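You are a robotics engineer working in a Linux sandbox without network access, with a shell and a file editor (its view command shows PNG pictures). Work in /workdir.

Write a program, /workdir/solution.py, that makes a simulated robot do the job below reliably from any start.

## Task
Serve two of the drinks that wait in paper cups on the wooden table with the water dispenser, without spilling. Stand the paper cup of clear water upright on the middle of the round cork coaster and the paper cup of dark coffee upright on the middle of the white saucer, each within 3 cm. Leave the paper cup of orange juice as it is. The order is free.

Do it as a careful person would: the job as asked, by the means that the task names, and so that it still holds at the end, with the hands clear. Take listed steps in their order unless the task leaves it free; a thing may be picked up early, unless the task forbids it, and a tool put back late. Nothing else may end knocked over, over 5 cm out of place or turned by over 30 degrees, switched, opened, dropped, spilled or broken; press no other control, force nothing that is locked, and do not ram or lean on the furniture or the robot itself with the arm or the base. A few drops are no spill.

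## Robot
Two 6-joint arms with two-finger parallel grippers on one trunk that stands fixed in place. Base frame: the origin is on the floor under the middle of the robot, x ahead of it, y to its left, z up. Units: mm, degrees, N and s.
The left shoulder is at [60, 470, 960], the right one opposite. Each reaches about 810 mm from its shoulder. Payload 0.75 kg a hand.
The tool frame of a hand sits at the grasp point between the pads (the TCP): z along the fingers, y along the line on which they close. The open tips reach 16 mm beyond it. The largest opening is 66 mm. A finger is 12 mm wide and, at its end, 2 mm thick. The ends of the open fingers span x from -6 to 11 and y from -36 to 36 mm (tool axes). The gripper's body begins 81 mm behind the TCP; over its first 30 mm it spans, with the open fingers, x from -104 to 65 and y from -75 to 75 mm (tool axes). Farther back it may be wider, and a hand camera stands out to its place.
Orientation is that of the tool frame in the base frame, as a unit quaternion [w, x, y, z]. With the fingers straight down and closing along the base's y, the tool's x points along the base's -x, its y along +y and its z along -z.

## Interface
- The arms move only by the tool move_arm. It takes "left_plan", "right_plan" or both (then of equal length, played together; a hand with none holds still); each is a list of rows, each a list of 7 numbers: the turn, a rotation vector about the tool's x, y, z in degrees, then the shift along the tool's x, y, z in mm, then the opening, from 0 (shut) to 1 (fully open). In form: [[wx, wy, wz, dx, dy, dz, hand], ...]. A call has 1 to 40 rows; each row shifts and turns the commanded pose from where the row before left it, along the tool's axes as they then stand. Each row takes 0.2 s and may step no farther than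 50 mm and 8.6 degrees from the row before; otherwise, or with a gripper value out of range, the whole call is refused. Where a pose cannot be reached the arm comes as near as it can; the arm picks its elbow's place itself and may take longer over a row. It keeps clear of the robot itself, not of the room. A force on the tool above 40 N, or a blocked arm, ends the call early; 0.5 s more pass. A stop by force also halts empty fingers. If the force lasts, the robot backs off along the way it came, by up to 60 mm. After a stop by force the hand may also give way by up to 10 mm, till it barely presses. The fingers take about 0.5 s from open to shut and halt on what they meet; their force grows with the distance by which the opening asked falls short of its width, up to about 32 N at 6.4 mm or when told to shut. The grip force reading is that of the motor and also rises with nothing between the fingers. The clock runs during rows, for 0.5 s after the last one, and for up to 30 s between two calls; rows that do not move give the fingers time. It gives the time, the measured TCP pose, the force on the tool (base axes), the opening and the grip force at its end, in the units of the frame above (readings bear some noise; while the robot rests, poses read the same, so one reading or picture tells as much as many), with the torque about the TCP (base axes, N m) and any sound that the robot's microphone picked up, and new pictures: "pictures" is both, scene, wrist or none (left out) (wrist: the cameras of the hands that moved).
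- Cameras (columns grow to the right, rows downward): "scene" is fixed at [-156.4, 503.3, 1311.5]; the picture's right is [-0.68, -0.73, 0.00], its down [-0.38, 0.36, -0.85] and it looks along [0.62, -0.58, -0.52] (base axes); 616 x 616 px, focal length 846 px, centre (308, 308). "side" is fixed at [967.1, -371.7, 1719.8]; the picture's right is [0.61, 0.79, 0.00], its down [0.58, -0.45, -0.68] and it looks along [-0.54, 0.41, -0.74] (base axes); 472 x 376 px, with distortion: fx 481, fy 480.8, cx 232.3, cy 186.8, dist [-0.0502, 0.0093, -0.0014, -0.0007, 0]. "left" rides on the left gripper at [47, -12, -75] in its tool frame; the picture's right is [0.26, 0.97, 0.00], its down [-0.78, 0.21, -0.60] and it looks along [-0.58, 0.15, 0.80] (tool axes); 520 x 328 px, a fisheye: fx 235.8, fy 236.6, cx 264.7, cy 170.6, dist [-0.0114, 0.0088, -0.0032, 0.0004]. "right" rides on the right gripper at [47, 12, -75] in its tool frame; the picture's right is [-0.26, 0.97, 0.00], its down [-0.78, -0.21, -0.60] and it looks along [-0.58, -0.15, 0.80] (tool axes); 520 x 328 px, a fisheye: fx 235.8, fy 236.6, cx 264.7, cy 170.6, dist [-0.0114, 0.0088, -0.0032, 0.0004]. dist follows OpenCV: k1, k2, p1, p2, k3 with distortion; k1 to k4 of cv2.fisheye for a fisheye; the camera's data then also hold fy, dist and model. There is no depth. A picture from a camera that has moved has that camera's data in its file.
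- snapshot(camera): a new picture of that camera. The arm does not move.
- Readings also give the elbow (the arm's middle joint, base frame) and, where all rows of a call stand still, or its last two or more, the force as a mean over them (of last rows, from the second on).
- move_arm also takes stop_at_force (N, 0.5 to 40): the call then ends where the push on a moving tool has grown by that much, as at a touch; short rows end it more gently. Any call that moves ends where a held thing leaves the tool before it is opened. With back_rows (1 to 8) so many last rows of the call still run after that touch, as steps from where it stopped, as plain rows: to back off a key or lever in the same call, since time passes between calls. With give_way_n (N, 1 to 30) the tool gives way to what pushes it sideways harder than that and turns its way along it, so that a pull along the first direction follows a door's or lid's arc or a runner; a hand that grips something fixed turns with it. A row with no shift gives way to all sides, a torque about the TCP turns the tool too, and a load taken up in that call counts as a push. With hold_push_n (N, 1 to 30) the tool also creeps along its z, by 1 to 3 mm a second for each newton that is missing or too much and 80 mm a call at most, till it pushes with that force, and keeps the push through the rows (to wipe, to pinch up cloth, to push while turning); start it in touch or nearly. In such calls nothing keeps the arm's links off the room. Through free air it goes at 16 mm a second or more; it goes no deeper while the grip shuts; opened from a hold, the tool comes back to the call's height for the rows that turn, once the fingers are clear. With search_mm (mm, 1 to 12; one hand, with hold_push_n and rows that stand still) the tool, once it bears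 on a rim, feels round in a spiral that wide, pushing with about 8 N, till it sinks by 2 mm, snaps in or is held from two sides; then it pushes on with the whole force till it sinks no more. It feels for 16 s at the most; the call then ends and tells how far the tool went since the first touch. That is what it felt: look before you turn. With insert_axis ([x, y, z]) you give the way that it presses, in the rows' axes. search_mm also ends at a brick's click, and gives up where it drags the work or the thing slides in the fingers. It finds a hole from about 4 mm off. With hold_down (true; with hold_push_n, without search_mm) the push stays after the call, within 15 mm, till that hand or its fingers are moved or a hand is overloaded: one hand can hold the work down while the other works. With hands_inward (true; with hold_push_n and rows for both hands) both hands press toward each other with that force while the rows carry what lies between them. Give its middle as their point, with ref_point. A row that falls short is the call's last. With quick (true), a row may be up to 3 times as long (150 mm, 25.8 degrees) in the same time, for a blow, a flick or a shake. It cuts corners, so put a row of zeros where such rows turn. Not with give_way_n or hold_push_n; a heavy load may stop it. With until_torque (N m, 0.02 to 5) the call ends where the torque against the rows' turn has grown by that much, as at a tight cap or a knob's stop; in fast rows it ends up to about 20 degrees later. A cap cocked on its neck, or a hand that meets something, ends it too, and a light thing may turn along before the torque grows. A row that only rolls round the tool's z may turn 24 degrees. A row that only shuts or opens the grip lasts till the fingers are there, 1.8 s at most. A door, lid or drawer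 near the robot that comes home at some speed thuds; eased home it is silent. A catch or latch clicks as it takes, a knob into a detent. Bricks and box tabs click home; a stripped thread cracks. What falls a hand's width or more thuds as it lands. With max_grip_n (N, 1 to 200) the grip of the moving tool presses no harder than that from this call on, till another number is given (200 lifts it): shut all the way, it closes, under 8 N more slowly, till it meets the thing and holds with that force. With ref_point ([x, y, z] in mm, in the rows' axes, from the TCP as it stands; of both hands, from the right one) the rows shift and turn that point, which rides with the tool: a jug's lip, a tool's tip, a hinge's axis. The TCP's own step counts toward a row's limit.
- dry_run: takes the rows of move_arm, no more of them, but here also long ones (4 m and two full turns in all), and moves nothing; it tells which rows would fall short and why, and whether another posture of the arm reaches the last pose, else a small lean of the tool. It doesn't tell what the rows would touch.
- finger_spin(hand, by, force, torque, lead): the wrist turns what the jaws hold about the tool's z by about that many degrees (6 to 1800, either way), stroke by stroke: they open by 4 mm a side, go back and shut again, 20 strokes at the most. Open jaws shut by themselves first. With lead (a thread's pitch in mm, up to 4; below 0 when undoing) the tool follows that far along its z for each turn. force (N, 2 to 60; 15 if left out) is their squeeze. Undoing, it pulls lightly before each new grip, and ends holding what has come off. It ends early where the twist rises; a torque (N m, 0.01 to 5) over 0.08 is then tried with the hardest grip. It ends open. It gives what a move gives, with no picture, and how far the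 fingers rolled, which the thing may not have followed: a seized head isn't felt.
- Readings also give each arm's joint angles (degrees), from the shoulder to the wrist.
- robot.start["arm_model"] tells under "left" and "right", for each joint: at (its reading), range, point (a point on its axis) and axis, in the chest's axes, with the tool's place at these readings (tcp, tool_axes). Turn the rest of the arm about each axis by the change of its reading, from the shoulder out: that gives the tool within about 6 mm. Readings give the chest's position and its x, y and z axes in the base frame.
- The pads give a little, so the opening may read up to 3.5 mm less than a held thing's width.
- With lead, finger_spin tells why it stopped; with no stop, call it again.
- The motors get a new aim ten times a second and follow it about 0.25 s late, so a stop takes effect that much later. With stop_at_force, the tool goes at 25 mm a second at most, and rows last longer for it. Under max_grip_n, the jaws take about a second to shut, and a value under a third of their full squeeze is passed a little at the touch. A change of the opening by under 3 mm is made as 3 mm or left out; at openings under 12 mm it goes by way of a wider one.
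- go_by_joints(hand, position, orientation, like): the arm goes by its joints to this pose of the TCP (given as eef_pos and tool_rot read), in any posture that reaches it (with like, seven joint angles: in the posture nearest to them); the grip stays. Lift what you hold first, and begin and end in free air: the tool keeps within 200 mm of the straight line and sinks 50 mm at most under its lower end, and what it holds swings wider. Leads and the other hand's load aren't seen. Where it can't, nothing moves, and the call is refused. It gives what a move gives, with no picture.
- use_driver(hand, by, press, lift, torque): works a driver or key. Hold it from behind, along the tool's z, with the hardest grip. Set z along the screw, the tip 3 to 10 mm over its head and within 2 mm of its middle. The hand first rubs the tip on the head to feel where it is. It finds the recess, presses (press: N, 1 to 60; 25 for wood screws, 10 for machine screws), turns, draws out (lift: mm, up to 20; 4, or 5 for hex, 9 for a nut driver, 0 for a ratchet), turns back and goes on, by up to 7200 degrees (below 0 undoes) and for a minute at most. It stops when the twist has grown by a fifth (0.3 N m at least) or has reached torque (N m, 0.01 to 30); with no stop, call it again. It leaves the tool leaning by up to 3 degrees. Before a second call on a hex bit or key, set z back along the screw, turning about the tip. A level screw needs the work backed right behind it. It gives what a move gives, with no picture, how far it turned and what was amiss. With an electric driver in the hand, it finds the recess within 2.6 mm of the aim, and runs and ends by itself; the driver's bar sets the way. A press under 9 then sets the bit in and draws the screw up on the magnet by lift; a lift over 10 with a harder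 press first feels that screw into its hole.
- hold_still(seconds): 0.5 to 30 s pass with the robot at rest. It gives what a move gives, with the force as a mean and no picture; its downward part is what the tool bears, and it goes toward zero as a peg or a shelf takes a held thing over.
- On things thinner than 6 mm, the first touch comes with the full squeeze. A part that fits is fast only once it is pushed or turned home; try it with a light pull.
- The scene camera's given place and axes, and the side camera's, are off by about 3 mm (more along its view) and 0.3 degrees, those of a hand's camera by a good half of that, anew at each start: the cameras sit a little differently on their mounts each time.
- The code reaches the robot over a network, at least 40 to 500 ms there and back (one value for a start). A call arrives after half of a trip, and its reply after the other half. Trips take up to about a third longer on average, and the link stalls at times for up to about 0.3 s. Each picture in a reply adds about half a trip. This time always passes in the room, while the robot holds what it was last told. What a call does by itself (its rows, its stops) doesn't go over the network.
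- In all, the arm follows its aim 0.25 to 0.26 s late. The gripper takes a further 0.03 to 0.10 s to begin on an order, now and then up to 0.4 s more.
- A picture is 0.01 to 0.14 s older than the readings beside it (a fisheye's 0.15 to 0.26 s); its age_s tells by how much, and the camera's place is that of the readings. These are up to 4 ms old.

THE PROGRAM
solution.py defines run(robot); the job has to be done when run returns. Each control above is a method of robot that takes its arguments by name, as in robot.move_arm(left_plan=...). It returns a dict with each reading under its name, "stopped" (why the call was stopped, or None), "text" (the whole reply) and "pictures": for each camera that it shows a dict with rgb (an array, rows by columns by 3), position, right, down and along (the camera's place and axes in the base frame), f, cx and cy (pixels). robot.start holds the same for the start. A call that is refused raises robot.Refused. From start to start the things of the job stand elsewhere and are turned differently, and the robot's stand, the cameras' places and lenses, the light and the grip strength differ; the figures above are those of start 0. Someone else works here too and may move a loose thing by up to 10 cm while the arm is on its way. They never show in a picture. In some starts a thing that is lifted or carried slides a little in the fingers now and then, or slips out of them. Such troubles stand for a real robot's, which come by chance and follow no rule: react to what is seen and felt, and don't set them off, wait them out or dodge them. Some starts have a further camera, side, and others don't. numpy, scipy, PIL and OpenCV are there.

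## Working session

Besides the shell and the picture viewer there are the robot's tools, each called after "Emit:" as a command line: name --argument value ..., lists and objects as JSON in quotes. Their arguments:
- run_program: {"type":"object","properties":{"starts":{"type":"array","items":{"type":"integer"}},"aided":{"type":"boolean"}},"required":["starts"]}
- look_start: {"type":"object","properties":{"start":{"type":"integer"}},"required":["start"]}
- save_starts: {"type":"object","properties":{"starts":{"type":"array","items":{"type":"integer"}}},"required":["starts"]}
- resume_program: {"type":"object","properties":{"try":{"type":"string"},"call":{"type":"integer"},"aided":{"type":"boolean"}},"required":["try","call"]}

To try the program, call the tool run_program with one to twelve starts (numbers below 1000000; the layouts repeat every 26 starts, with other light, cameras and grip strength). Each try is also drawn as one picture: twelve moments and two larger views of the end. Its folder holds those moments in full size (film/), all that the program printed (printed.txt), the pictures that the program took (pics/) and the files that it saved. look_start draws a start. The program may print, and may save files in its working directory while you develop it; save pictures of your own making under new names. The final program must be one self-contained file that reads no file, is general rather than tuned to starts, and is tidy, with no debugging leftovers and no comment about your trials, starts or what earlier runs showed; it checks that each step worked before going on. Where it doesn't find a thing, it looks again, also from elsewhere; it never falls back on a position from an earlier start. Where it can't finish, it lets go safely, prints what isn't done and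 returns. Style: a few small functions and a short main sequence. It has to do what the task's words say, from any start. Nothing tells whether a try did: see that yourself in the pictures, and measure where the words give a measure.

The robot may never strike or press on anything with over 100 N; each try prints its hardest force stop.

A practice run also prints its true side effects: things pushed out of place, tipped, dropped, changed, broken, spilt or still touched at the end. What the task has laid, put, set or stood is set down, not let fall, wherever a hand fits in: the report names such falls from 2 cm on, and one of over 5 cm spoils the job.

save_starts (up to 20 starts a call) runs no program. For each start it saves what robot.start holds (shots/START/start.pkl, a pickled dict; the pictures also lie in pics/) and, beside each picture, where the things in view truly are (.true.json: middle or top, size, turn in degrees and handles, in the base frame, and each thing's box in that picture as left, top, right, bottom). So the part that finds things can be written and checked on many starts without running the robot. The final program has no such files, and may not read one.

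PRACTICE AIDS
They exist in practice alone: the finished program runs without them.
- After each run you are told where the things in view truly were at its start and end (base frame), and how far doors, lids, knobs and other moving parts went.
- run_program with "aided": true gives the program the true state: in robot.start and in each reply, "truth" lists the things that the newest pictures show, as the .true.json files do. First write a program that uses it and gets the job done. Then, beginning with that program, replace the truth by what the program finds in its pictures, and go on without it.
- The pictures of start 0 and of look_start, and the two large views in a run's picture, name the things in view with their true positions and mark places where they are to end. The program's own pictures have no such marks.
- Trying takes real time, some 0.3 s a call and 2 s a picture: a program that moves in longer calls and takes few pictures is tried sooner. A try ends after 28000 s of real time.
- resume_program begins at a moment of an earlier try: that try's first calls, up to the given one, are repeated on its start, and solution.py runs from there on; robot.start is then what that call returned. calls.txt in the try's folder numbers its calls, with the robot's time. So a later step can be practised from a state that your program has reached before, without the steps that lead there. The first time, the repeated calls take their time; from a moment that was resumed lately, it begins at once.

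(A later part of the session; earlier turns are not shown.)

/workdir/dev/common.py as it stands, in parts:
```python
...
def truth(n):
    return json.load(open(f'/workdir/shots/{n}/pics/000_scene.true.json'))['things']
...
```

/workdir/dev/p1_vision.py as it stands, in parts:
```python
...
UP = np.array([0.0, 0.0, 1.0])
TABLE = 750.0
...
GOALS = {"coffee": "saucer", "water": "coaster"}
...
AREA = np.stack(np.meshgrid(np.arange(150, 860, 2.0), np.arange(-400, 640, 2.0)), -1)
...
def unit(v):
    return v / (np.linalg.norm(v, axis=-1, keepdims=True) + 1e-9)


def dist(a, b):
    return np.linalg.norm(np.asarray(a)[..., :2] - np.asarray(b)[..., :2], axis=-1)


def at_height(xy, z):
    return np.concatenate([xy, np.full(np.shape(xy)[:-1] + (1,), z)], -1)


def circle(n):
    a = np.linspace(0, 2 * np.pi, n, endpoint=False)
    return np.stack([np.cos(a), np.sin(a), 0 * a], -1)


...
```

```bash
cd /workdir/dev; cat > p3_plan.py <<'E'
from p1_vision import *  # DEV
import heapq  # DEV
from collections import namedtuple  # DEV


# ---------------------------------------------------------------- planning

GRASP_H = 32.0                   # height of the grasp point over the cup's foot
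PITCHES = (38.0, 44.0, 50.0)     # slope of the fingers; flatter clears the rim better
STANDOFF = 170.0                 # back along the fingers, where a hand is above all cups
TRUNK_X, TRUNK_Z = 170.0, 850.0  # front and top of the robot's own platform
# The open hand as spheres in the tool frame: x, y, z, radius.
HAND = np.array([[x, side * y, z, r] for side in (-1, 1) for x, y, z, r in [
    (2, 35, 8, 8), (2, 41, -15, 14), (2, 50, -40, 21), (2, 54, -62, 24), (0, 52, -92, 27),
    (0, 18, -92, 28), (50, 10, -80, 16), (0, 0, -135, 34), (0, 0, -185, 36)]], float)
Move = namedtuple("Move", "cup hand pitch to")


def finger_axis(shoulder, points, pitch):
    """Direction of the fingers at these points; they always point away from the shoulder."""
    ahead = unit(at_height(points[..., :2] - shoulder, 0.0))
    return np.cos(np.radians(pitch)) * ahead - np.sin(np.radians(pitch)) * UP


def gaps(shoulder, pitch, path, cups):
    """Least gap along paths of the grasp point (..., steps, 3): to the cups, to the trunk."""
    z = finger_axis(shoulder, path, pitch)
    y = unit(np.cross(UP, z))
    balls = path[..., None, :] + HAND[:, :3] @ np.stack([np.cross(y, z), y, z], -2)

    def gap(beside, top):
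        over = (balls[..., 2] - top).clip(0)
        return (np.where(over > 0, np.hypot(beside.clip(0), over), beside) - HAND[:, 3]).min((-1, -2))
    to_cups = np.full(path.shape[:-2], np.inf)
    for cup in cups:
        to_cups = np.minimum(to_cups, gap(dist(balls, cup) - 37, TABLE + 86))
    return to_cups, gap(balls[..., 0] - TRUNK_X, TRUNK_Z)


def other_cups(things, cup):
    return [xy for name, xy in things.items() if name != cup and name not in GOALS.values()]


def access_cost(things, cup, shoulder, pitch, spots):
    """Cost of bringing the hand to a cup on each spot and away again; inf where it can't."""
    grasp = at_height(spots, TABLE + GRASP_H)[:, None]
    path = grasp - np.linspace(0, STANDOFF, 9)[:, None] * finger_axis(shoulder, grasp, pitch)
    to_cups, to_trunk = gaps(shoulder, pitch, path, other_cups(things, cup))
    slack = 748 - 1.7 * (pitch - PITCHES[0]) - dist(spots, shoulder)
    cost = ((30 - to_cups).clip(0) / 18) ** 2 + ((20 - to_trunk).clip(0) / 20) ** 2 + ((50 - slack).clip(0) / 35) ** 2
    return np.where((to_cups > 2) & (to_trunk > 0) & (slack > 0), cost, np.inf)


def carry_gap(things, cup, shoulder, pitch, spots):
    """Least gap to the other cups on a low, straight carry to each spot."""
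    line = things[cup] + np.linspace(0, 1, 14)[:, None] * (spots[:, None] - things[cup])
    others = other_cups(things, cup)
    to_cups, _ = gaps(shoulder, pitch, at_height(line, TABLE + GRASP_H + 15), others)
    return np.min([to_cups] + [dist(line, xy).min(-1) - 74 for xy in others], axis=0)


def free_spots(things, cup, table):
    """Bare places for a cup to wait, between places where things were seen to stand."""
    hull = cv2.convexHull(np.float32(table))
    spots = np.array([xy for xy in AREA[::10, ::10].reshape(-1, 2)
                      if cv2.pointPolygonTest(hull, xy.tolist(), False) >= 0]).reshape(-1, 2)
    for name, xy in things.items():
        if name != cup:
            spots = spots[dist(spots, xy) > {"saucer": 125, "coaster": 92}.get(name, 105)]
    return spots


def unserved(things):
    return [cup for cup, goal in GOALS.items() if dist(things[cup], things[goal]) > 18]


def options(things, table, shoulders, held=None):
    """(cost, move) of the moves that can be made now; with held, only those of that cup and grasp."""
    for cup in [held.cup] if held else GOALS:
        nudges = np.concatenate([np.zeros((1, 2)), 6 * circle(8)[:, :2], 12 * circle(8)[:, :2]])
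        spots = np.concatenate([things[GOALS[cup]] + nudges, free_spots(things, cup, table)])
        base = 1 + dist(spots, things[cup]) / 1000
        base[:len(nudges)] += dist(nudges, [0, 0]) / 10
        best = {}
        for hand, pitch in [(held.hand, held.pitch)] if held else itertools.product(shoulders, PITCHES):
            args = things, cup, shoulders[hand], pitch
            cost = base + access_cost(*args, spots) + (pitch - PITCHES[0]) / 20
            cost += 0 if held else access_cost(*args, things[cup][None])
            cost += 2 * np.clip((22 - carry_gap(*args, spots)) / 14, 0, 1)
            for i in [cost[:len(nudges)].argmin(), *range(len(nudges), len(spots))]:
                key = max(i, len(nudges) - 1)
                if cost[i] < best.get(key, [np.inf])[0]:
                    best[key] = cost[i], Move(cup, hand, pitch, spots[i])
        yield from best.values()


def plan(things, table, shoulders, held=None):
    """The cheapest list of moves that serves both cups (A*), or None."""
    count = itertools.count()
    queue = [(0, next(count), 0, things, [])]
    for _ in range(400):
        if not queue:
            break
        _, _, spent, state, moves = heapq.heappop(queue)
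        if not unserved(state) and (moves or not held):
            return moves
        for cost, move in options(state, table, shoulders, None if moves else held):
            after = {**state, move.cup: move.to}
            guess = spent + cost + 1.6 * len(unserved(after))
            heapq.heappush(queue, (guess, next(count), spent + cost, after, moves + [move]))
    return None
E
cat > t_plan.py <<'E'
from p3_plan import *
from common import truth
import time,sys
np.set_printoptions(suppress=True,precision=0,linewidth=170)
SH={'left':np.array([60,470.]),'right':np.array([60,-470.])}
def world(n):
    T=[t for t in truth(n) if 'size' in t and 'centre' in t]
    cups=sorted([t for t in T if t['name']=='paper cup'],key=lambda t:t['centre'][1])
    w={nm:np.array(t['centre'][:2]) for nm,t in zip(['water','coffee','juice'],cups)}
    w.update({t['name']:np.array(t['centre'][:2]) for t in T if t['name']!='paper cup'}); return w
def show(w,P):
    o=[]; w=dict(w)
    for m in P or []:
        a=(w,m.cup,SH[m.hand],m.pitch); off=dist(m.to,w[GOALS[m.cup]])
        o.append('%s/%s/%d %s r%d>%d c%.1f,%.1f g%d'%(m.cup[0],m.hand[0].upper(),m.pitch,'goal+%d'%off if off<20 else m.to,dist(w[m.cup],SH[m.hand]),dist(m.to,SH[m.hand]),access_cost(*a,w[m.cup][None])[0],access_cost(*a,m.to[None])[0],carry_gap(*a,m.to[None])[0]))
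        w[m.cup]=m.to
    return ' | '.join(o)
if __name__=='__main__':
    for az,p,rs in [(-60,35,'420:17 390:29'),(-60,45,'420:6 390:15'),(-60,55,'390:0 360:20'),(-53,35,'390:0 360:12'),(-53,45,'360:0'),(-53,55,'360:0'),(-45,35,'330:0')]:
        for x in rs.split():
            r=int(x.split(':')[0]); pt=np.array([[60+r*np.cos(np.radians(az)),470+r*np.sin(np.radians(az)),785]])
            print(az,p,x,'gap %.0f'%gaps(SH['left'],p,pt,[])[1],end='; ')
    print()
    for n in range(26):
        w=world(n); t=time.time(); P=plan(w,list(w.values()),SH); print(n,'%.1fs'%(time.time()-t),show(w,P))
E
python3 t_plan.py
```

```text
-60 35 420:17 gap -10; -60 35 390:29 gap -25; -60 45 420:6 gap -5; -60 45 390:15 gap -20; -60 55 390:0 gap -10; -60 55 360:20 gap -19; -53 35 390:0 gap 11; -53 35 360:12 gap -7; -53 45 360:0 gap -1; -53 55 360:0 gap 8; -45 35 330:0 gap 6; 
0 0.2s c/L/44 goal+0 r460>400 c0.0,0.1 g93 | w/L/44 goal+0 r622>634 c0.0,0.0 g76
1 0.1s w/R/38 goal+0 r690>579 c0.0,0.0 g95 | c/L/38 goal+0 r503>503 c0.0,0.0 g81
2 0.2s w/R/38 goal+0 r655>485 c0.0,0.0 g190 | c/L/38 goal+0 r541>459 c0.0,0.0 g78
3 0.2s c/L/38 goal+0 r526>477 c0.0,0.0 g102 | w/L/38 goal+0 r677>714 c0.0,0.8 g58
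4 4.5s c/L/38 goal+0 r572>484 c0.0,0.0 g61 | w/L/44 [550.  60.] r685>638 c0.0,0.0 g47 | w/R/38 goal+0 r721>628 c0.5,0.0 g37
5 0.1s c/L/38 goal+0 r554>464 c0.0,0.0 g71 | w/L/50 goal+0 r684>678 c0.0,0.0 g70
6 6.1s w/R/38 goal+0 r685>569 c0.0,0.0 g47 | c/L/50 goal+12 r443>417 c0.0,0.6 g70
7 0.1s w/R/38 goal+0 r658>531 c0.0,0.0 g160 | c/L/38 goal+0 r513>545 c0.0,0.0 g98
8 0.1s c/L/38 goal+0 r495>466 c0.0,0.0 g91 | w/R/38 goal+0 r707>578 c0.1,0.0 g79
9 0.1s c/L/38 goal+0 r568>467 c0.0,0.0 g86 | w/L/44 goal+0 r699>680 c0.1,0.1 g64
10 0.8s c/L/38 [570. 300.] r512>537 c0.0,0.0 g60 | w/L/38 goal+0 r632>657 c0.2,0.0 g28 | c/L/38 goal+0 r537>482 c0.0,0.0 g60
11 6.2s c/L/38 goal+0 r500>444 c0.0,0.0 g126 | w/L/44 [570.  40.] r671>667 c0.0,0.0 g71 | w/R/38 goal+0 r721>672 c0.4,0.0 g104
12 2.6s w/L/44 [570.  40.] r688>667 c0.2,0.0 g36 | c/L/38 goal+0 r538>521 c0.0,0.0 g71 | w/R/38 goal+0 r721>637 c0.4,0.0 g29
13 0.6s c/L/38 goal+0 r534>441 c0.0,0.0 g88 | w/L/38 [570.  20.] r658>680 c0.0,0.0 g67 | w/R/38 goal+0 r707>638 c0.1,0.0 g121
14 0.1s c/L/38 goal+0 r481>500 c0.0,0.0 g98 | w/R/38 goal+0 r705>553 c0.0,0.0 g53
15 3.7s c/L/38 [510. 240.] r499>505 c0.0,0.0 g99 | w/L/44 goal+0 r667>667 c0.0,0.0 g48 | c/L/38 goal+0 r505>515 c0.0,0.0 g78
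16 0.9s c/L/38 goal+0 r529>467 c0.0,0.0 g113 | w/L/38 [590.  20.] r696>695 c0.0,0.0 g108 | w/R/38 goal+0 r721>649 c0.5,0.0 g131
17 0.3s c/L/38 goal+0 r520>450 c0.0,0.0 g86 | w/L/38 [570.  40.] r667>667 c0.0,0.0 g77 | w/R/38 goal+0 r721>608 c0.4,0.0 g106
18 0.1s w/R/38 goal+0 r695>543 c0.0,0.0 g88 | c/L/38 goal+0 r518>474 c0.0,0.0 g125
19 0.1s w/L/50 goal+0 r631>667 c0.1,0.0 g43 | c/L/38 goal+0 r472>482 c0.0,0.0 g112
20 0.1s c/L/38 goal+0 r506>417 c0.0,0.1 g70 | w/R/38 goal+0 r731>626 c0.9,0.0 g93
21 0.1s w/R/38 goal+0 r700>535 c0.0,0.0 g183 | c/L/38 goal+0 r506>510 c0.0,0.0 g50
22 0.0s c/L/38 goal+0 r552>478 c0.0,0.0 g61 | w/L/50 goal+0 r669>691 c0.0,0.2 g66
23 0.1s c/L/38 goal+0 r473>430 c0.0,0.0 g142 | w/L/38 goal+0 r670>671 c0.0,0.1 g56
24 0.1s w/L/38 goal+0 r695>700 c0.0,0.0 g70 | c/L/38 goal+0 r512>512 c0.0,0.0 g119
25 0.1s w/R/38 goal+0 r698>541 c0.0,0.0 g141 | c/L/44 goal+0 r493>460 c0.0,0.0 g111
```

```bash
cd /workdir; ls; ls dev runs; cat dev/p1_vision.py
```

```text
dev
pics
runs
shots
solution.py
start0
view
dev:
__pycache__
common.py
exp.py
exp2.py
find.pkl
fit0.py
p1_vision.py
p3_plan.py
t_find.py
t_plan.py
t_rep.py

runs:
003_start0
004_start0
005_start0
007_start1
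007_start21
007_start3
007_start4
"""Serve the water on the cork coaster and the coffee on the saucer.

A cup's rim is wider than the jaws open, so a cup is taken low on its tapered
body, from the side, with the fingers sloping down. Lengths are in mm.
"""
import itertools

import cv2
import numpy as np
from scipy.spatial.transform import Rotation

UP = np.array([0.0, 0.0, 1.0])
TABLE = 750.0
FOOT_R, WALL_R, RIM_R, RIM_H = 25.0, 34.3, 35.0, 78.5     # the paper cup
SEAT_H = 6.0                                              # coaster's top, saucer's well
GOALS = {"coffee": "saucer", "water": "coaster"}
# Round edges: radius, height over the table, and the mix of log R, G, B that is higher inside.
EDGES = {"cup": (36.5, RIM_H, [0, 0, 3.0]),
         "saucer": (75.0, 19.0, [-1.0, 0, 3.5]),
         "coaster": (50.0, SEAT_H, [10.0, -9.0, 0])}
AREA = np.stack(np.meshgrid(np.arange(150, 860, 2.0), np.arange(-400, 640, 2.0)), -1)


class Trouble(Exception):
    """A step did not work out."""


def unit(v):
    return v / (np.linalg.norm(v, axis=-1, keepdims=True) + 1e-9)


def dist(a, b):
    return np.linalg.norm(np.asarray(a)[..., :2] - np.asarray(b)[..., :2], axis=-1)


def at_height(xy, z):
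    return np.concatenate([xy, np.full(np.shape(xy)[:-1] + (1,), z)], -1)


def circle(n):
    a = np.linspace(0, 2 * np.pi, n, endpoint=False)
    return np.stack([np.cos(a), np.sin(a), 0 * a], -1)


# ---------------------------------------------------------------- seeing

def project(cam, points):
    """Pixels of base-frame points."""
    x, y, z = ((points - cam["position"]) @ cam[k] for k in ("right", "down", "along"))
    if cam.get("model") == "fisheye":
        r = np.hypot(x, y) + 1e-9
        t = np.arctan2(r, z)
        gain = t * np.polyval([*cam["dist"][::-1], 1], t * t) / r
        a, b = x * gain, y * gain
    else:
        k1, k2, p1, p2, k3 = cam.get("dist", np.zeros(5))
        a, b = (np.clip(v / np.maximum(z, 1), -1, 1) for v in (x, y))
        r2 = a * a + b * b
        gain = np.polyval([k3, k2, k1, 1], r2)
        a, b = (a * gain + 2 * p1 * a * b + p2 * (r2 + 2 * a * a),
                b * gain + 2 * p2 * a * b + p1 * (r2 + 2 * b * b))
    return np.stack([cam["cx"] + cam["f"] * a, cam["cy"] + cam.get("fy", cam["f"]) * b], -1)


def sampler(cam, blur=0.7):
    """A function from base-frame points to their log colours, NaN outside the picture."""
    image = np.log(cv2.GaussianBlur(cam["rgb"].astype(np.float32), (0, 0), blur) + 8)

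    def colours(points):
        pixels = project(cam, points).astype(np.float32)
        return cv2.remap(image, np.atleast_3d(pixels.T).T, None, cv2.INTER_LINEAR,
                         borderValue=(np.nan,) * 3).reshape(points.shape)
    return colours


def support(contrast):
    """Mean evidence along an outline, up to 1; no single point counts for much."""
    return np.tanh(np.nan_to_num(contrast).clip(-0.2)).mean(-1)


def cup_score(cam, colours, foot, axis, reach=1.0):
    """How well cups (rows of foot and axis) match the bright rim, dark foot and two sides."""
    foot, axis = foot[:, None], axis[:, None]
    eye = cam["position"] - foot
    eye_h = (eye * axis).sum(-1, keepdims=True)
    near = unit(eye - eye_h * axis)
    pixel = reach * np.linalg.norm(eye, axis=-1, keepdims=True) / cam["f"]
    taper = (WALL_R - FOOT_R) / RIM_H
    limb = np.arccos(np.clip((FOOT_R + taper * eye_h) / (eye * near).sum(-1, keepdims=True), -1, 1))

    def arc(angle, radius, height):
        out = np.cos(angle) * near + np.sin(angle) * np.cross(axis, near)
        points = foot + radius * out + height * axis
        across = unit(np.cross(np.cross(axis, out), points - cam["position"]))
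        return points, out, across

    half = np.where(eye_h > RIM_H + 3, np.pi, 1.3)
    points, _, across = arc(np.linspace(-1, 1, 48, endpoint=False)[:, None] * half, RIM_R, RIM_H)
    step = across * np.maximum(2.3 * reach, 2 * pixel)
    rim = colours(points) - np.maximum(colours(points + step), colours(points - step))
    points, _, across = arc(np.linspace(-0.9, 0.9, 20)[:, None] * limb, FOOT_R, 0)
    step = 1.2 * pixel * across * np.sign((across * (points - foot - 40 * axis)).sum(-1, keepdims=True))
    base = colours(points + step) - colours(points - step)
    height = np.tile(np.linspace(5, 70, 14), 2)[:, None]
    points, out, _ = arc(np.repeat([-1, 1], 14)[:, None] * limb, FOOT_R + taper * height, height)
    sides = colours(points + 1.2 * pixel * out) - colours(points - 1.2 * pixel * out)
    return (0.4 * support(4 * rim[..., 2]) + 0.3 * support(2 * base.mean(-1))
            + 0.3 * support(2 * np.linalg.norm(sides, axis=-1)))


def disc_score(colours, kind, foot):
    """How well coasters or saucers (rows of foot) match their round edge."""
    radius, height, mix = EDGES[kind]
    centre = foot[:, None] + height * UP
    step = colours(centre + (radius - 3.5) * circle(60)) - colours(centre + (radius + 3.5) * circle(60))
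    return support(np.minimum(step @ mix, 10 * step[..., 0 if kind == "coaster" else 2] + 1))


def climb(score, start, spread, rounds=12, n=200):
    """Maximise score(rows of parameters) by the cross-entropy method."""
    rng = np.random.default_rng(0)
    mean, cov = np.array(start, float), np.diag(np.square(spread, dtype=float))
    for _ in range(rounds):
        tries = rng.multivariate_normal(mean, cov, n)
        best = tries[np.argsort(-score(tries))[:n // 10]]
        cov = 0.3 * cov + 0.7 * (best - mean).T @ (best - mean) / len(best)
        mean = best.mean(0)
    return mean, float(score(mean[None])[0])


def round_edges(colours, kind, count):
    """The likeliest places of such a round edge, from a top view of its plane."""
    radius, height, mix = EDGES[kind]
    view = colours(at_height(AREA, TABLE + height)) @ np.float32(mix)
    slope = np.nan_to_num(np.stack(np.gradient(cv2.GaussianBlur(view, (0, 0), 0.7))[::-1]))
    slope /= np.linalg.norm(slope, axis=0) + 0.2
    offsets = 2 * np.mgrid[-42:43, -42:43][::-1]
    length = np.linalg.norm(offsets, axis=0) + 1e-9
    kernels = -offsets / length * np.exp(-0.5 * ((length - radius) / 1.5) ** 2)
    votes = sum(cv2.filter2D(s, -1, k) for s, k in zip(slope, kernels))
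    peaks = votes == cv2.dilate(votes, np.ones((21, 21)))
    return AREA[peaks][np.argsort(-votes[peaks])[:count]]


def find(cam, kind):
    """(score, foot) of each thing of this kind that the picture may show, best first."""
    colours = sampler(cam, 1.2 if kind == "coaster" else 0.8)
    found = []
    for xy in round_edges(colours, kind, 6 if kind == "cup" else 3):
        if kind == "cup":
            foot, score = climb(lambda f: cup_score(cam, colours, f, UP[None]), [*xy, TABLE], [3, 3, 3 if cam.get("model") == "fisheye" else 0.1], 8, 100)
        else:
            foot, score = climb(lambda f: disc_score(colours, kind, f), [*xy, TABLE], [3, 3, 0.1], 6, 100)
        found.append((score, foot))
    return sorted(found, key=lambda f: -f[0])


def drink_shares(cam, foot):
    """Shares of a cup's mouth that look like each drink, with its white rim as the reference."""
    colours = sampler(cam)
    mouth = foot + RIM_H * UP
    white = np.nanmedian(colours(mouth + RIM_R * circle(48)), axis=0)
    inside = colours(np.concatenate([mouth + r * circle(2 * r) for r in range(4, 31, 3)])) - white
    warmth, light = inside[:, 0] - inside[:, 2], inside.mean(1)
    juice = (warmth > 0.6) & (inside[:, 0] > -0.8)
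    return {"juice": juice.mean(),
            "coffee": ((light < -0.9) & (warmth > 0.05) & ~juice).mean(),
            "water": ((light > -1.1) & (warmth < -0.06)).mean()}
```

```bash
cd /workdir; cat dev/p3_plan.py; cat dev/exp2.py; cat dev/common.py
```

```text
from p1_vision import *  # DEV
import heapq  # DEV
from collections import namedtuple  # DEV


# ---------------------------------------------------------------- planning

GRASP_H = 32.0                   # height of the grasp point over the cup's foot
PITCHES = (38.0, 44.0, 50.0)     # slope of the fingers; flatter clears the rim better
STANDOFF = 170.0                 # back along the fingers, where a hand is above all cups
TRUNK_X, TRUNK_Z = 170.0, 850.0  # front and top of the robot's own platform
# The open hand as spheres in the tool frame: x, y, z, radius.
HAND = np.array([[x, side * y, z, r] for side in (-1, 1) for x, y, z, r in [
    (2, 35, 8, 8), (2, 41, -15, 14), (2, 50, -40, 21), (2, 54, -62, 24), (0, 52, -92, 27),
    (0, 18, -92, 28), (50, 10, -80, 16), (0, 0, -135, 34), (0, 0, -185, 36)]], float)
Move = namedtuple("Move", "cup hand pitch to")


def finger_axis(shoulder, points, pitch):
    """Direction of the fingers at these points; they always point away from the shoulder."""
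    ahead = unit(at_height(points[..., :2] - shoulder, 0.0))
    return np.cos(np.radians(pitch)) * ahead - np.sin(np.radians(pitch)) * UP


def gaps(shoulder, pitch, path, cups):
    """Least gap along paths of the grasp point (..., steps, 3): to the cups, to the trunk."""
    z = finger_axis(shoulder, path, pitch)
    y = unit(np.cross(UP, z))
    balls = path[..., None, :] + HAND[:, :3] @ np.stack([np.cross(y, z), y, z], -2)

    def gap(beside, top):
        over = (balls[..., 2] - top).clip(0)
        return (np.where(over > 0, np.hypot(beside.clip(0), over), beside) - HAND[:, 3]).min((-1, -2))
    to_cups = np.full(path.shape[:-2], np.inf)
    for cup in cups:
        to_cups = np.minimum(to_cups, gap(dist(balls, cup) - 37, TABLE + 86))
    return to_cups, gap(balls[..., 0] - TRUNK_X, TRUNK_Z)


def other_cups(things, cup):
    return [xy for name, xy in things.items() if name != cup and name not in GOALS.values()]


def access_cost(things, cup, shoulder, pitch, spots):
    """Cost of bringing the hand to a cup on each spot and away again; inf where it can't."""
    grasp = at_height(spots, TABLE + GRASP_H)[:, None]
    path = grasp - np.linspace(0, STANDOFF, 9)[:, None] * finger_axis(shoulder, grasp, pitch)
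    to_cups, to_trunk = gaps(shoulder, pitch, path, other_cups(things, cup))
    slack = 748 - 1.7 * (pitch - PITCHES[0]) - dist(spots, shoulder)
    cost = ((30 - to_cups).clip(0) / 18) ** 2 + ((20 - to_trunk).clip(0) / 20) ** 2 + ((50 - slack).clip(0) / 35) ** 2
    return np.where((to_cups > 2) & (to_trunk > 0) & (slack > 0), cost, np.inf)


def carry_gap(things, cup, shoulder, pitch, spots):
    """Least gap to the other cups on a low, straight carry to each spot."""
    line = things[cup] + np.linspace(0, 1, 14)[:, None] * (spots[:, None] - things[cup])
    others = other_cups(things, cup)
    to_cups, _ = gaps(shoulder, pitch, at_height(line, TABLE + GRASP_H + 15), others)
    return np.min([to_cups] + [dist(line, xy).min(-1) - 74 for xy in others], axis=0)


def free_spots(things, cup, table):
    """Bare places for a cup to wait, between places where things were seen to stand."""
    hull = cv2.convexHull(np.float32(table))
    spots = np.array([xy for xy in AREA[::10, ::10].reshape(-1, 2)
                      if cv2.pointPolygonTest(hull, xy.tolist(), False) >= 0]).reshape(-1, 2)
    for name, xy in things.items():
        if name != cup:
            spots = spots[dist(spots, xy) > {"saucer": 125, "coaster": 92}.get(name, 105)]
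    return spots


def unserved(things):
    return [cup for cup, goal in GOALS.items() if dist(things[cup], things[goal]) > 18]


def options(things, table, shoulders, held=None):
    """(cost, move) of the moves that can be made now; with held, only those of that cup and grasp."""
    for cup in [held.cup] if held else GOALS:
        nudges = np.concatenate([np.zeros((1, 2)), 6 * circle(8)[:, :2], 12 * circle(8)[:, :2]])
        spots = np.concatenate([things[GOALS[cup]] + nudges, free_spots(things, cup, table)])
        base = 1 + dist(spots, things[cup]) / 1000
        base[:len(nudges)] += dist(nudges, [0, 0]) / 10
        best = {}
        for hand, pitch in [(held.hand, held.pitch)] if held else itertools.product(shoulders, PITCHES):
            args = things, cup, shoulders[hand], pitch
            cost = base + access_cost(*args, spots) + (pitch - PITCHES[0]) / 20
            cost += 0 if held else access_cost(*args, things[cup][None])
            cost += 2 * np.clip((22 - carry_gap(*args, spots)) / 14, 0, 1)
            for i in [cost[:len(nudges)].argmin(), *range(len(nudges), len(spots))]:
                key = max(i, len(nudges) - 1)
                if cost[i] < best.get(key, [np.inf])[0]:
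                    best[key] = cost[i], Move(cup, hand, pitch, spots[i])
        yield from best.values()


def plan(things, table, shoulders, held=None):
    """The cheapest list of moves that serves both cups (A*), or None."""
    count = itertools.count()
    queue = [(0, next(count), 0, things, [])]
    for _ in range(400):
        if not queue:
            break
        _, _, spent, state, moves = heapq.heappop(queue)
        if not unserved(state) and (moves or not held):
            return moves
        for cost, move in options(state, table, shoulders, None if moves else held):
            after = {**state, move.cup: move.to}
            guess = spent + cost + 1.6 * len(unserved(after))
            heapq.heappush(queue, (guess, next(count), spent + cost, after, moves + [move]))
    return None
from p1_vision import *
import pickle
np.set_printoptions(suppress=True, precision=1, linewidth=170)
LOG=[]
def pose(r,h):
    w,x,y,z=r[h+'_tool_rot']
    return np.array(r[h+'_eef_pos'],float), Rotation.from_quat([x,y,z,w])
def tool(head,pitch):
    return Rotation.from_euler('ZY',[head,90+pitch],degrees=True)
class Arm:
    def __init__(s,robot,h):
        s.robot,s.h=robot,h; s.p,s.R=pose(robot.start,h); s.g=1; s.q,s.Q=s.p,s.R
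        s.sh=np.array([60,470 if h=='left' else -470,0.])
    def cyl(s,p,pitch):
        d=p-s.sh; return np.array([np.degrees(np.arctan2(d[1],d[0])),np.hypot(d[0],d[1]),p[2],pitch])
    def pose(s,c):
        a=np.radians(c[0]); return s.sh+[c[1]*np.cos(a),c[1]*np.sin(a),c[2]],tool(c[0],c[3])
    def send(s,poses,**kw):
        rows=[]
        for p,R in poses:
            rows.append([*map(float,(s.R.inv()*R).as_rotvec(degrees=True)),*map(float,s.R.inv().apply(p-s.p)),s.g]); s.p,s.R=p,R
        r=s.robot.move_arm(**{s.h+'_plan':rows},**kw); s.q,s.Q=pose(r,s.h); LOG.append(r)
        extra=[l for l in r['text'].split('\n') if 'short' in l]
        print(s.h,'cmd',s.cyl(s.p,0)[:3],'err',s.cyl(s.q,0)[1:3]-s.cyl(s.p,0)[1:3],'lat %.1f'%s.R.inv().apply(s.q-s.p)[1],'rot',(s.R.inv()*s.Q).as_rotvec(degrees=True),np.array(r[s.h+'_joint angles'])[[1,3,4,5,6]],r['stopped'],extra)
        return r
    def start(s):
        c=s.cyl(s.p,90); c[2]=max(c[2],970); p,R=s.pose(c); rv=(s.R.inv()*R).as_rotvec(); n=int(np.degrees(np.linalg.norm(rv))/8)+3
        s.send([(s.p+(p-s.p)*t,s.R*Rotation.from_rotvec(rv*t)) for t in np.arange(1,n+1)/n]); s.c=c
    def go(s,c,step=30,**kw):
        c=np.array(c,float); d=c-s.c
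        n=int(1.6*max(np.linalg.norm([np.radians(d[0])*max(c[1],s.c[1]),d[1],d[2]])/step,np.hypot(d[0],d[3])/8))+2
        r=s.send([s.pose(s.c+d*t) for t in 0.5-0.5*np.cos(np.pi*np.arange(1,n+1)/n)],**kw); s.c=c
        return r
def fit_cup(cam,foot,wide=30):
    mid=foot+40*UP; look=unit(mid-cam['position']); side=unit(np.cross(look,UP)); frame=np.array([side,np.cross(side,look),look])
    def cups(X):
        axis=unit(UP+at_height(np.radians(X[:,3:]),0))
        return mid+X[:,:3]@frame-40*axis,axis
    g=np.arange(-wide,wide+1,3.); G=np.array(list(itertools.product(g,g,(-12,0,12),[0],[0])))
    rough=sampler(cam,1.6); fine=sampler(cam)
    x=G[cup_score(cam,rough,*cups(G),1.8).argmax()]
    x,s=climb(lambda X:cup_score(cam,rough,*cups(X),1.5),x,[2,2,6,4,4],8,300)
    x,s=climb(lambda X:cup_score(cam,fine,*cups(X)),x,[1,1,2,1.5,1.5],12,300)
    f,a=cups(x[None]); return f[0],a[0],s
def probe(robot,A,xy,pitch=38):
    foot=np.r_[xy,750.]; c=A.cyl(foot+32*UP,pitch); ax=np.array([0,-np.cos(np.radians(pitch)),np.sin(np.radians(pitch)),0])
    A.go([c[0],c[1]-130,950,pitch],40)
    fw=unit(foot*[1,1,0]-A.sh); lt=np.cross(UP,fw); f=foot
    for d in (130,90,60):
        A.go(c+ax*d,12)
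        r=robot.snapshot(camera=A.h); LOG.append(r); r['pose']=(A.q,A.Q.as_quat()); r['foot']=foot
        f,a,s=fit_cup(r['pictures'][A.h],f); e=f+40*a-foot-40*UP
        print('      d',d,'cup err fwd/left/up',np.array([e@fw,e@lt,e[2]]),'axis fwd/left',np.degrees([a@fw,a@lt]),'score %.2f'%s)
    A.go([c[0],c[1]-130,950,pitch],40)
import pickle, json, numpy as np, cv2, glob, os
def load(n):
    return pickle.load(open(f'/workdir/shots/{n}/start.pkl','rb'))
def truth(n):
    return json.load(open(f'/workdir/shots/{n}/pics/000_scene.true.json'))['things']
def project(cam, P):
    P=np.asarray(P,float)-cam['position']
    x,y,z=P@cam['right'],P@cam['down'],P@cam['along']
    m=cam.get('model')
    if m=='fisheye':
        r=np.hypot(x,y)+1e-9; t=np.arctan2(r,z); k=cam['dist']
        d=t*(1+k[0]*t**2+k[1]*t**4+k[2]*t**6+k[3]*t**8)/r
        a,b=x*d,y*d
    else:
        a,b=x/z,y/z
        if m=='radial':
            k1,k2,p1,p2,k3=cam['dist']; r2=a*a+b*b; g=1+k1*r2+k2*r2**2+k3*r2**3
            a,b=a*g+2*p1*a*b+p2*(r2+2*a*a), b*g+p1*(r2+2*b*b)+2*p2*a*b
    return np.stack([cam['cx']+cam['f']*a, cam['cy']+cam.get('fy',cam['f'])*b],-1)
def ring(c,r,z,n=60):
    a=np.linspace(0,2*np.pi,n,endpoint=False)
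    return np.stack([c[0]+r*np.cos(a),c[1]+r*np.sin(a),np.full(n,z)],-1)
from scipy.spatial.transform import Rotation as Rot
def pose(r,h):
    w,x,y,z=r[h+'_tool_rot']
    return np.array(r[h+'_eef_pos'],float), Rot.from_quat([x,y,z,w])
def unproject(cam,uv):
    uv=np.atleast_2d(np.asarray(uv,float))
    a=(uv[:,0]-cam['cx'])/cam['f']; b=(uv[:,1]-cam['cy'])/cam.get('fy',cam['f'])
    d=np.hypot(a,b); t=d.copy(); k=cam['dist']
    for _ in range(8): t=d/(1+k[0]*t**2+k[1]*t**4+k[2]*t**6+k[3]*t**8)
    return (np.sin(t)*a/d)[:,None]*cam['right']+(np.sin(t)*b/d)[:,None]*cam['down']+np.cos(t)[:,None]*cam['along']
def bright(rgb,g=0.55):
    return (255*(rgb[:,:,::-1]/255.)**g).astype(np.uint8)
```

```bash
cd /workdir; cat solution.py; cat dev/t_plan.py; cat dev/t_find.py; cat dev/t_rep.py; cat dev/exp.py; ls runs/005_start0 runs/005_start0/pics | head -60
```

```text
import sys; sys.path.append('/workdir/dev')
from exp2 import *
def run(robot):
    T=sorted([np.array(t['centre'][:2]) for t in robot.start['truth'] if t['name']=='paper cup'],key=lambda c:c[1])
    L,R=Arm(robot,'left'),Arm(robot,'right')
    try:
        for A,s in((L,-1),(R,1)):
            A.start(); A.go([10*s,370,980,80],45)
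        probe(robot,L,T[1]); L.go([-10,370,980,80],45)
        if dist(T[0],R.sh)<790: probe(robot,R,T[0])
    finally:
        pickle.dump(LOG,open('log.pkl','wb'))
from p3_plan import *
from common import truth
import time,sys
np.set_printoptions(suppress=True,precision=0,linewidth=170)
SH={'left':np.array([60,470.]),'right':np.array([60,-470.])}
def world(n):
    T=[t for t in truth(n) if 'size' in t and 'centre' in t]
    cups=sorted([t for t in T if t['name']=='paper cup'],key=lambda t:t['centre'][1])
    w={nm:np.array(t['centre'][:2]) for nm,t in zip(['water','coffee','juice'],cups)}
    w.update({t['name']:np.array(t['centre'][:2]) for t in T if t['name']!='paper cup'}); return w
def show(w,P):
    o=[]; w=dict(w)
    for m in P or []:
        a=(w,m.cup,SH[m.hand],m.pitch); off=dist(m.to,w[GOALS[m.cup]])
        o.append('%s/%s/%d %s r%d>%d c%.1f,%.1f g%d'%(m.cup[0],m.hand[0].upper(),m.pitch,'goal+%d'%off if off<20 else m.to,dist(w[m.cup],SH[m.hand]),dist(m.to,SH[m.hand]),access_cost(*a,w[m.cup][None])[0],access_cost(*a,m.to[None])[0],carry_gap(*a,m.to[None])[0]))
        w[m.cup]=m.to
    return ' | '.join(o)
if __name__=='__main__':
    for az,p,rs in [(-60,35,'420:17 390:29'),(-60,45,'420:6 390:15'),(-60,55,'390:0 360:20'),(-53,35,'390:0 360:12'),(-53,45,'360:0'),(-53,55,'360:0'),(-45,35,'330:0')]:
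        for x in rs.split():
            r=int(x.split(':')[0]); pt=np.array([[60+r*np.cos(np.radians(az)),470+r*np.sin(np.radians(az)),785]])
            print(az,p,x,'gap %.0f'%gaps(SH['left'],p,pt,[])[1],end='; ')
    print()
    for n in range(26):
        w=world(n); t=time.time(); P=plan(w,list(w.values()),SH); print(n,'%.1fs'%(time.time()-t),show(w,P))
import sys,time
from common import load,truth,json
from p1_vision import *
np.set_printoptions(suppress=True,precision=2,linewidth=170)
import pickle
res=[]
for n in list(range(26))+list(range(100,120)):
    s=load(n); T=[t for t in truth(n) if 'size' in t and 'centre' in t]
    cups=sorted([t for t in T if t['name']=='paper cup'],key=lambda t:t['centre'][1])
    P={'cup':[(nm,t['centre']) for nm,t in zip(['water','coffee','juice'],cups)]}
    for t in T:
        if t['name']!='paper cup': P[t['name']]=[(t['name'],t['centre'])]
    for cn,cam in s['pictures'].items():
        for kind in EDGES:
            t0=time.time()
            for sc,f in find(cam,kind):
                nm,c=min(P[kind],key=lambda p:dist(p[1],f))
                ok=dist(c,f)<(30 if cn in('scene','side') else 60)
                res.append(dict(n=n,cam=cn,kind=kind,name=nm if ok else None,score=sc,err=f-[c[0],c[1],750],foot=f,sh=drink_shares(cam,f) if kind=='cup' and sc>0.3 else None,t=time.time()-t0))
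pickle.dump(res,open('find.pkl','wb'))
import pickle,numpy as np
np.set_printoptions(suppress=True,precision=2,linewidth=170)
R=pickle.load(open('find.pkl','rb'))
for cam in('scene','side','left','right'):
    for kind in('cup','saucer','coaster'):
        r=[x for x in R if x['cam']==cam and x['kind']==kind]
        for nm in sorted({x['name'] for x in r if x['name']}):
            g=sorted([x for x in r if x['name']==nm],key=lambda x:x['score']); e=np.array([x['err'] for x in g if x['score']>0.45])
            print(cam,nm,len(g),'low',[(x['n'],round(x['score'],2)) for x in g[:4]],'med %.2f'%g[len(g)//2]['score'],'err',e.mean(0) if len(e) else '',np.abs(e).max(0) if len(e) else '')
        print('     false',[(x['n'],round(x['score'],2)) for x in sorted([x for x in r if not x['name']],key=lambda x:-x['score'])[:4]],'t %.2f'%max(x['t'] for x in r))
for nm in('water','coffee','juice'):
    g=[x for x in R if x['name']==nm and x['score']>0.45]
    for k in('water','coffee','juice'):
        v=sorted([(round(float(x['sh'][k]),2),x['n'],x['cam']) for x in g]); print(nm,k,v[:5] if k==nm else v[-4:])
from fit0 import *
np.set_printoptions(suppress=True, precision=1, linewidth=150)
LOG=[]
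def tool(head,pitch):
    a,b=np.radians(head),np.radians(pitch)
    z=np.array([np.cos(a)*np.cos(b),np.sin(a)*np.cos(b),-np.sin(b)]); y=np.array([-np.sin(a),np.cos(a),0])
    return Rot.from_matrix(np.stack([np.cross(y,z),y,z],1))
class Arm:
    def __init__(s,robot,h):
        s.robot,s.h=robot,h; s.p,s.R=pose(robot.start,h); s.g=1; s.q,s.Q=s.p,s.R
    def go(s,p,R=None,g=None,step=20,turn=6,still=0,smooth=False,**kw):
        p=np.array(p,float); R=s.R if R is None else R
        if g is not None: s.g=g
        rv=(s.R.inv()*R).as_rotvec(degrees=True)
        n=int(max(1,np.ceil(np.linalg.norm(p-s.p)/step),np.ceil(np.linalg.norm(rv)/turn)))
        if smooth: n=min(38,int(n*1.6)+2); t=np.diff(0.5-0.5*np.cos(np.linspace(0,np.pi,n+1)))
        else: t=np.ones(n)/n
        rows=[]; Rc=s.R
        for k in t:
            rows.append([*(rv*k),*Rc.inv().apply((p-s.p)*k),s.g]); Rc=Rc*Rot.from_rotvec(rv*k,degrees=True)
        rows+=[[0,0,0,0,0,0,s.g]]*still
        r=s.robot.move_arm(**{s.h+'_plan':[[float(v) for v in x] for x in rows]},**kw)
        s.p,s.R=p,R
        s.q,s.Q=pose(r,s.h); s.r=r
        print('cmd',p,'err',s.q-p,'rot',(s.Q*R.inv()).as_rotvec(degrees=True),'F',r[s.h+'_contact_force'],'open',r[s.h+'_opening'],r[s.h+'_finger_force'],r['stopped'],r['time'],[v for k,v in r.items() if 'sound' in k or 'hear' in k])
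        r['cmd']=(p,R.as_quat()); LOG.append(r)
        return r
    def settle(s,p,tol=1.5,**kw):
        for i in range(4):
            if np.abs(s.q-p).max()<tol: break
            s.go(s.p+p-s.q,step=8)
    def look(s,c):
        r=s.robot.snapshot(camera=s.h); LOG.append(r)
        f,a,sc,p=fit_cup(r['pictures'][s.h],c)
        m=f+40*a
        print('  cup mid',m,'tilt',np.degrees(a[:2]),'score %.2f'%sc,'in tool',s.Q.inv().apply(m-s.q),'truth',[(t['centre'],t['tilt']) for t in r['truth'] if t['name']=='paper cup' and np.hypot(*(np.array(t['centre'][:2])-m[:2]))<40])
        return f,a
def serve(robot,A,c,goal,H=35,pitch=45,grip=8,back=70):
    sh=np.array([60,470 if A.h=='left' else -470])
    d=c-sh; head=np.degrees(np.arctan2(d[1],d[0])); d=np.r_[d/np.linalg.norm(d),0]
    R=tool(head,pitch); C=np.r_[c,750]
    A.go(C-back*d+[0,0,170],R,g=1)
    A.go(C-back*d+[0,0,105],still=1)
    f,a=A.look(c)
    G=f+H*a
    A.go(G-back*d); A.settle(G-back*d)
    f,a=A.look(c); G=f+H*a
    A.settle(G-back*d,1)
    A.go(A.p+35*d,step=8); A.settle(G-(back-35)*d,1)
    f,a=A.look(c); G=f+H*a
    A.go(A.p+G-A.q,step=6); A.settle(G)
    A.look(c)
    A.go(A.p,g=0,max_grip_n=grip,still=3,pictures='scene')
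    A.look(c)
    z0=A.q[2]
    A.go(A.p+[0,0,45],step=6,smooth=True,pictures='scene')
    A.look(c)
    d2=goal[:2]-sh; R2=tool(np.degrees(np.arctan2(d2[1],d2[0])),pitch)
    A.go(np.r_[goal[:2],A.p[2]],R2,step=12,turn=3,smooth=True,pictures='scene')
    A.look(goal)
    A.settle(np.r_[goal[:2],z0+22],3)
    for i in range(9):
        A.go(A.p-[0,0,4],still=2)
    A.look(goal)
    A.go(A.p,g=1,still=2,pictures='scene')
    A.look(goal)
    d2=np.r_[unit(d2),0]
    A.go(A.p-60*d2+[0,0,15],step=8)
    A.go(A.p+[0,0,120],pictures='scene')
    A.look(goal)
runs/005_start0:
calls.txt
film
film.png
pics
printed.txt
solution.py

runs/005_start0/pics:
000_left.json
000_left.png
000_right.json
000_right.png
000_scene.json
000_scene.png
000_side.json
000_side.png
```

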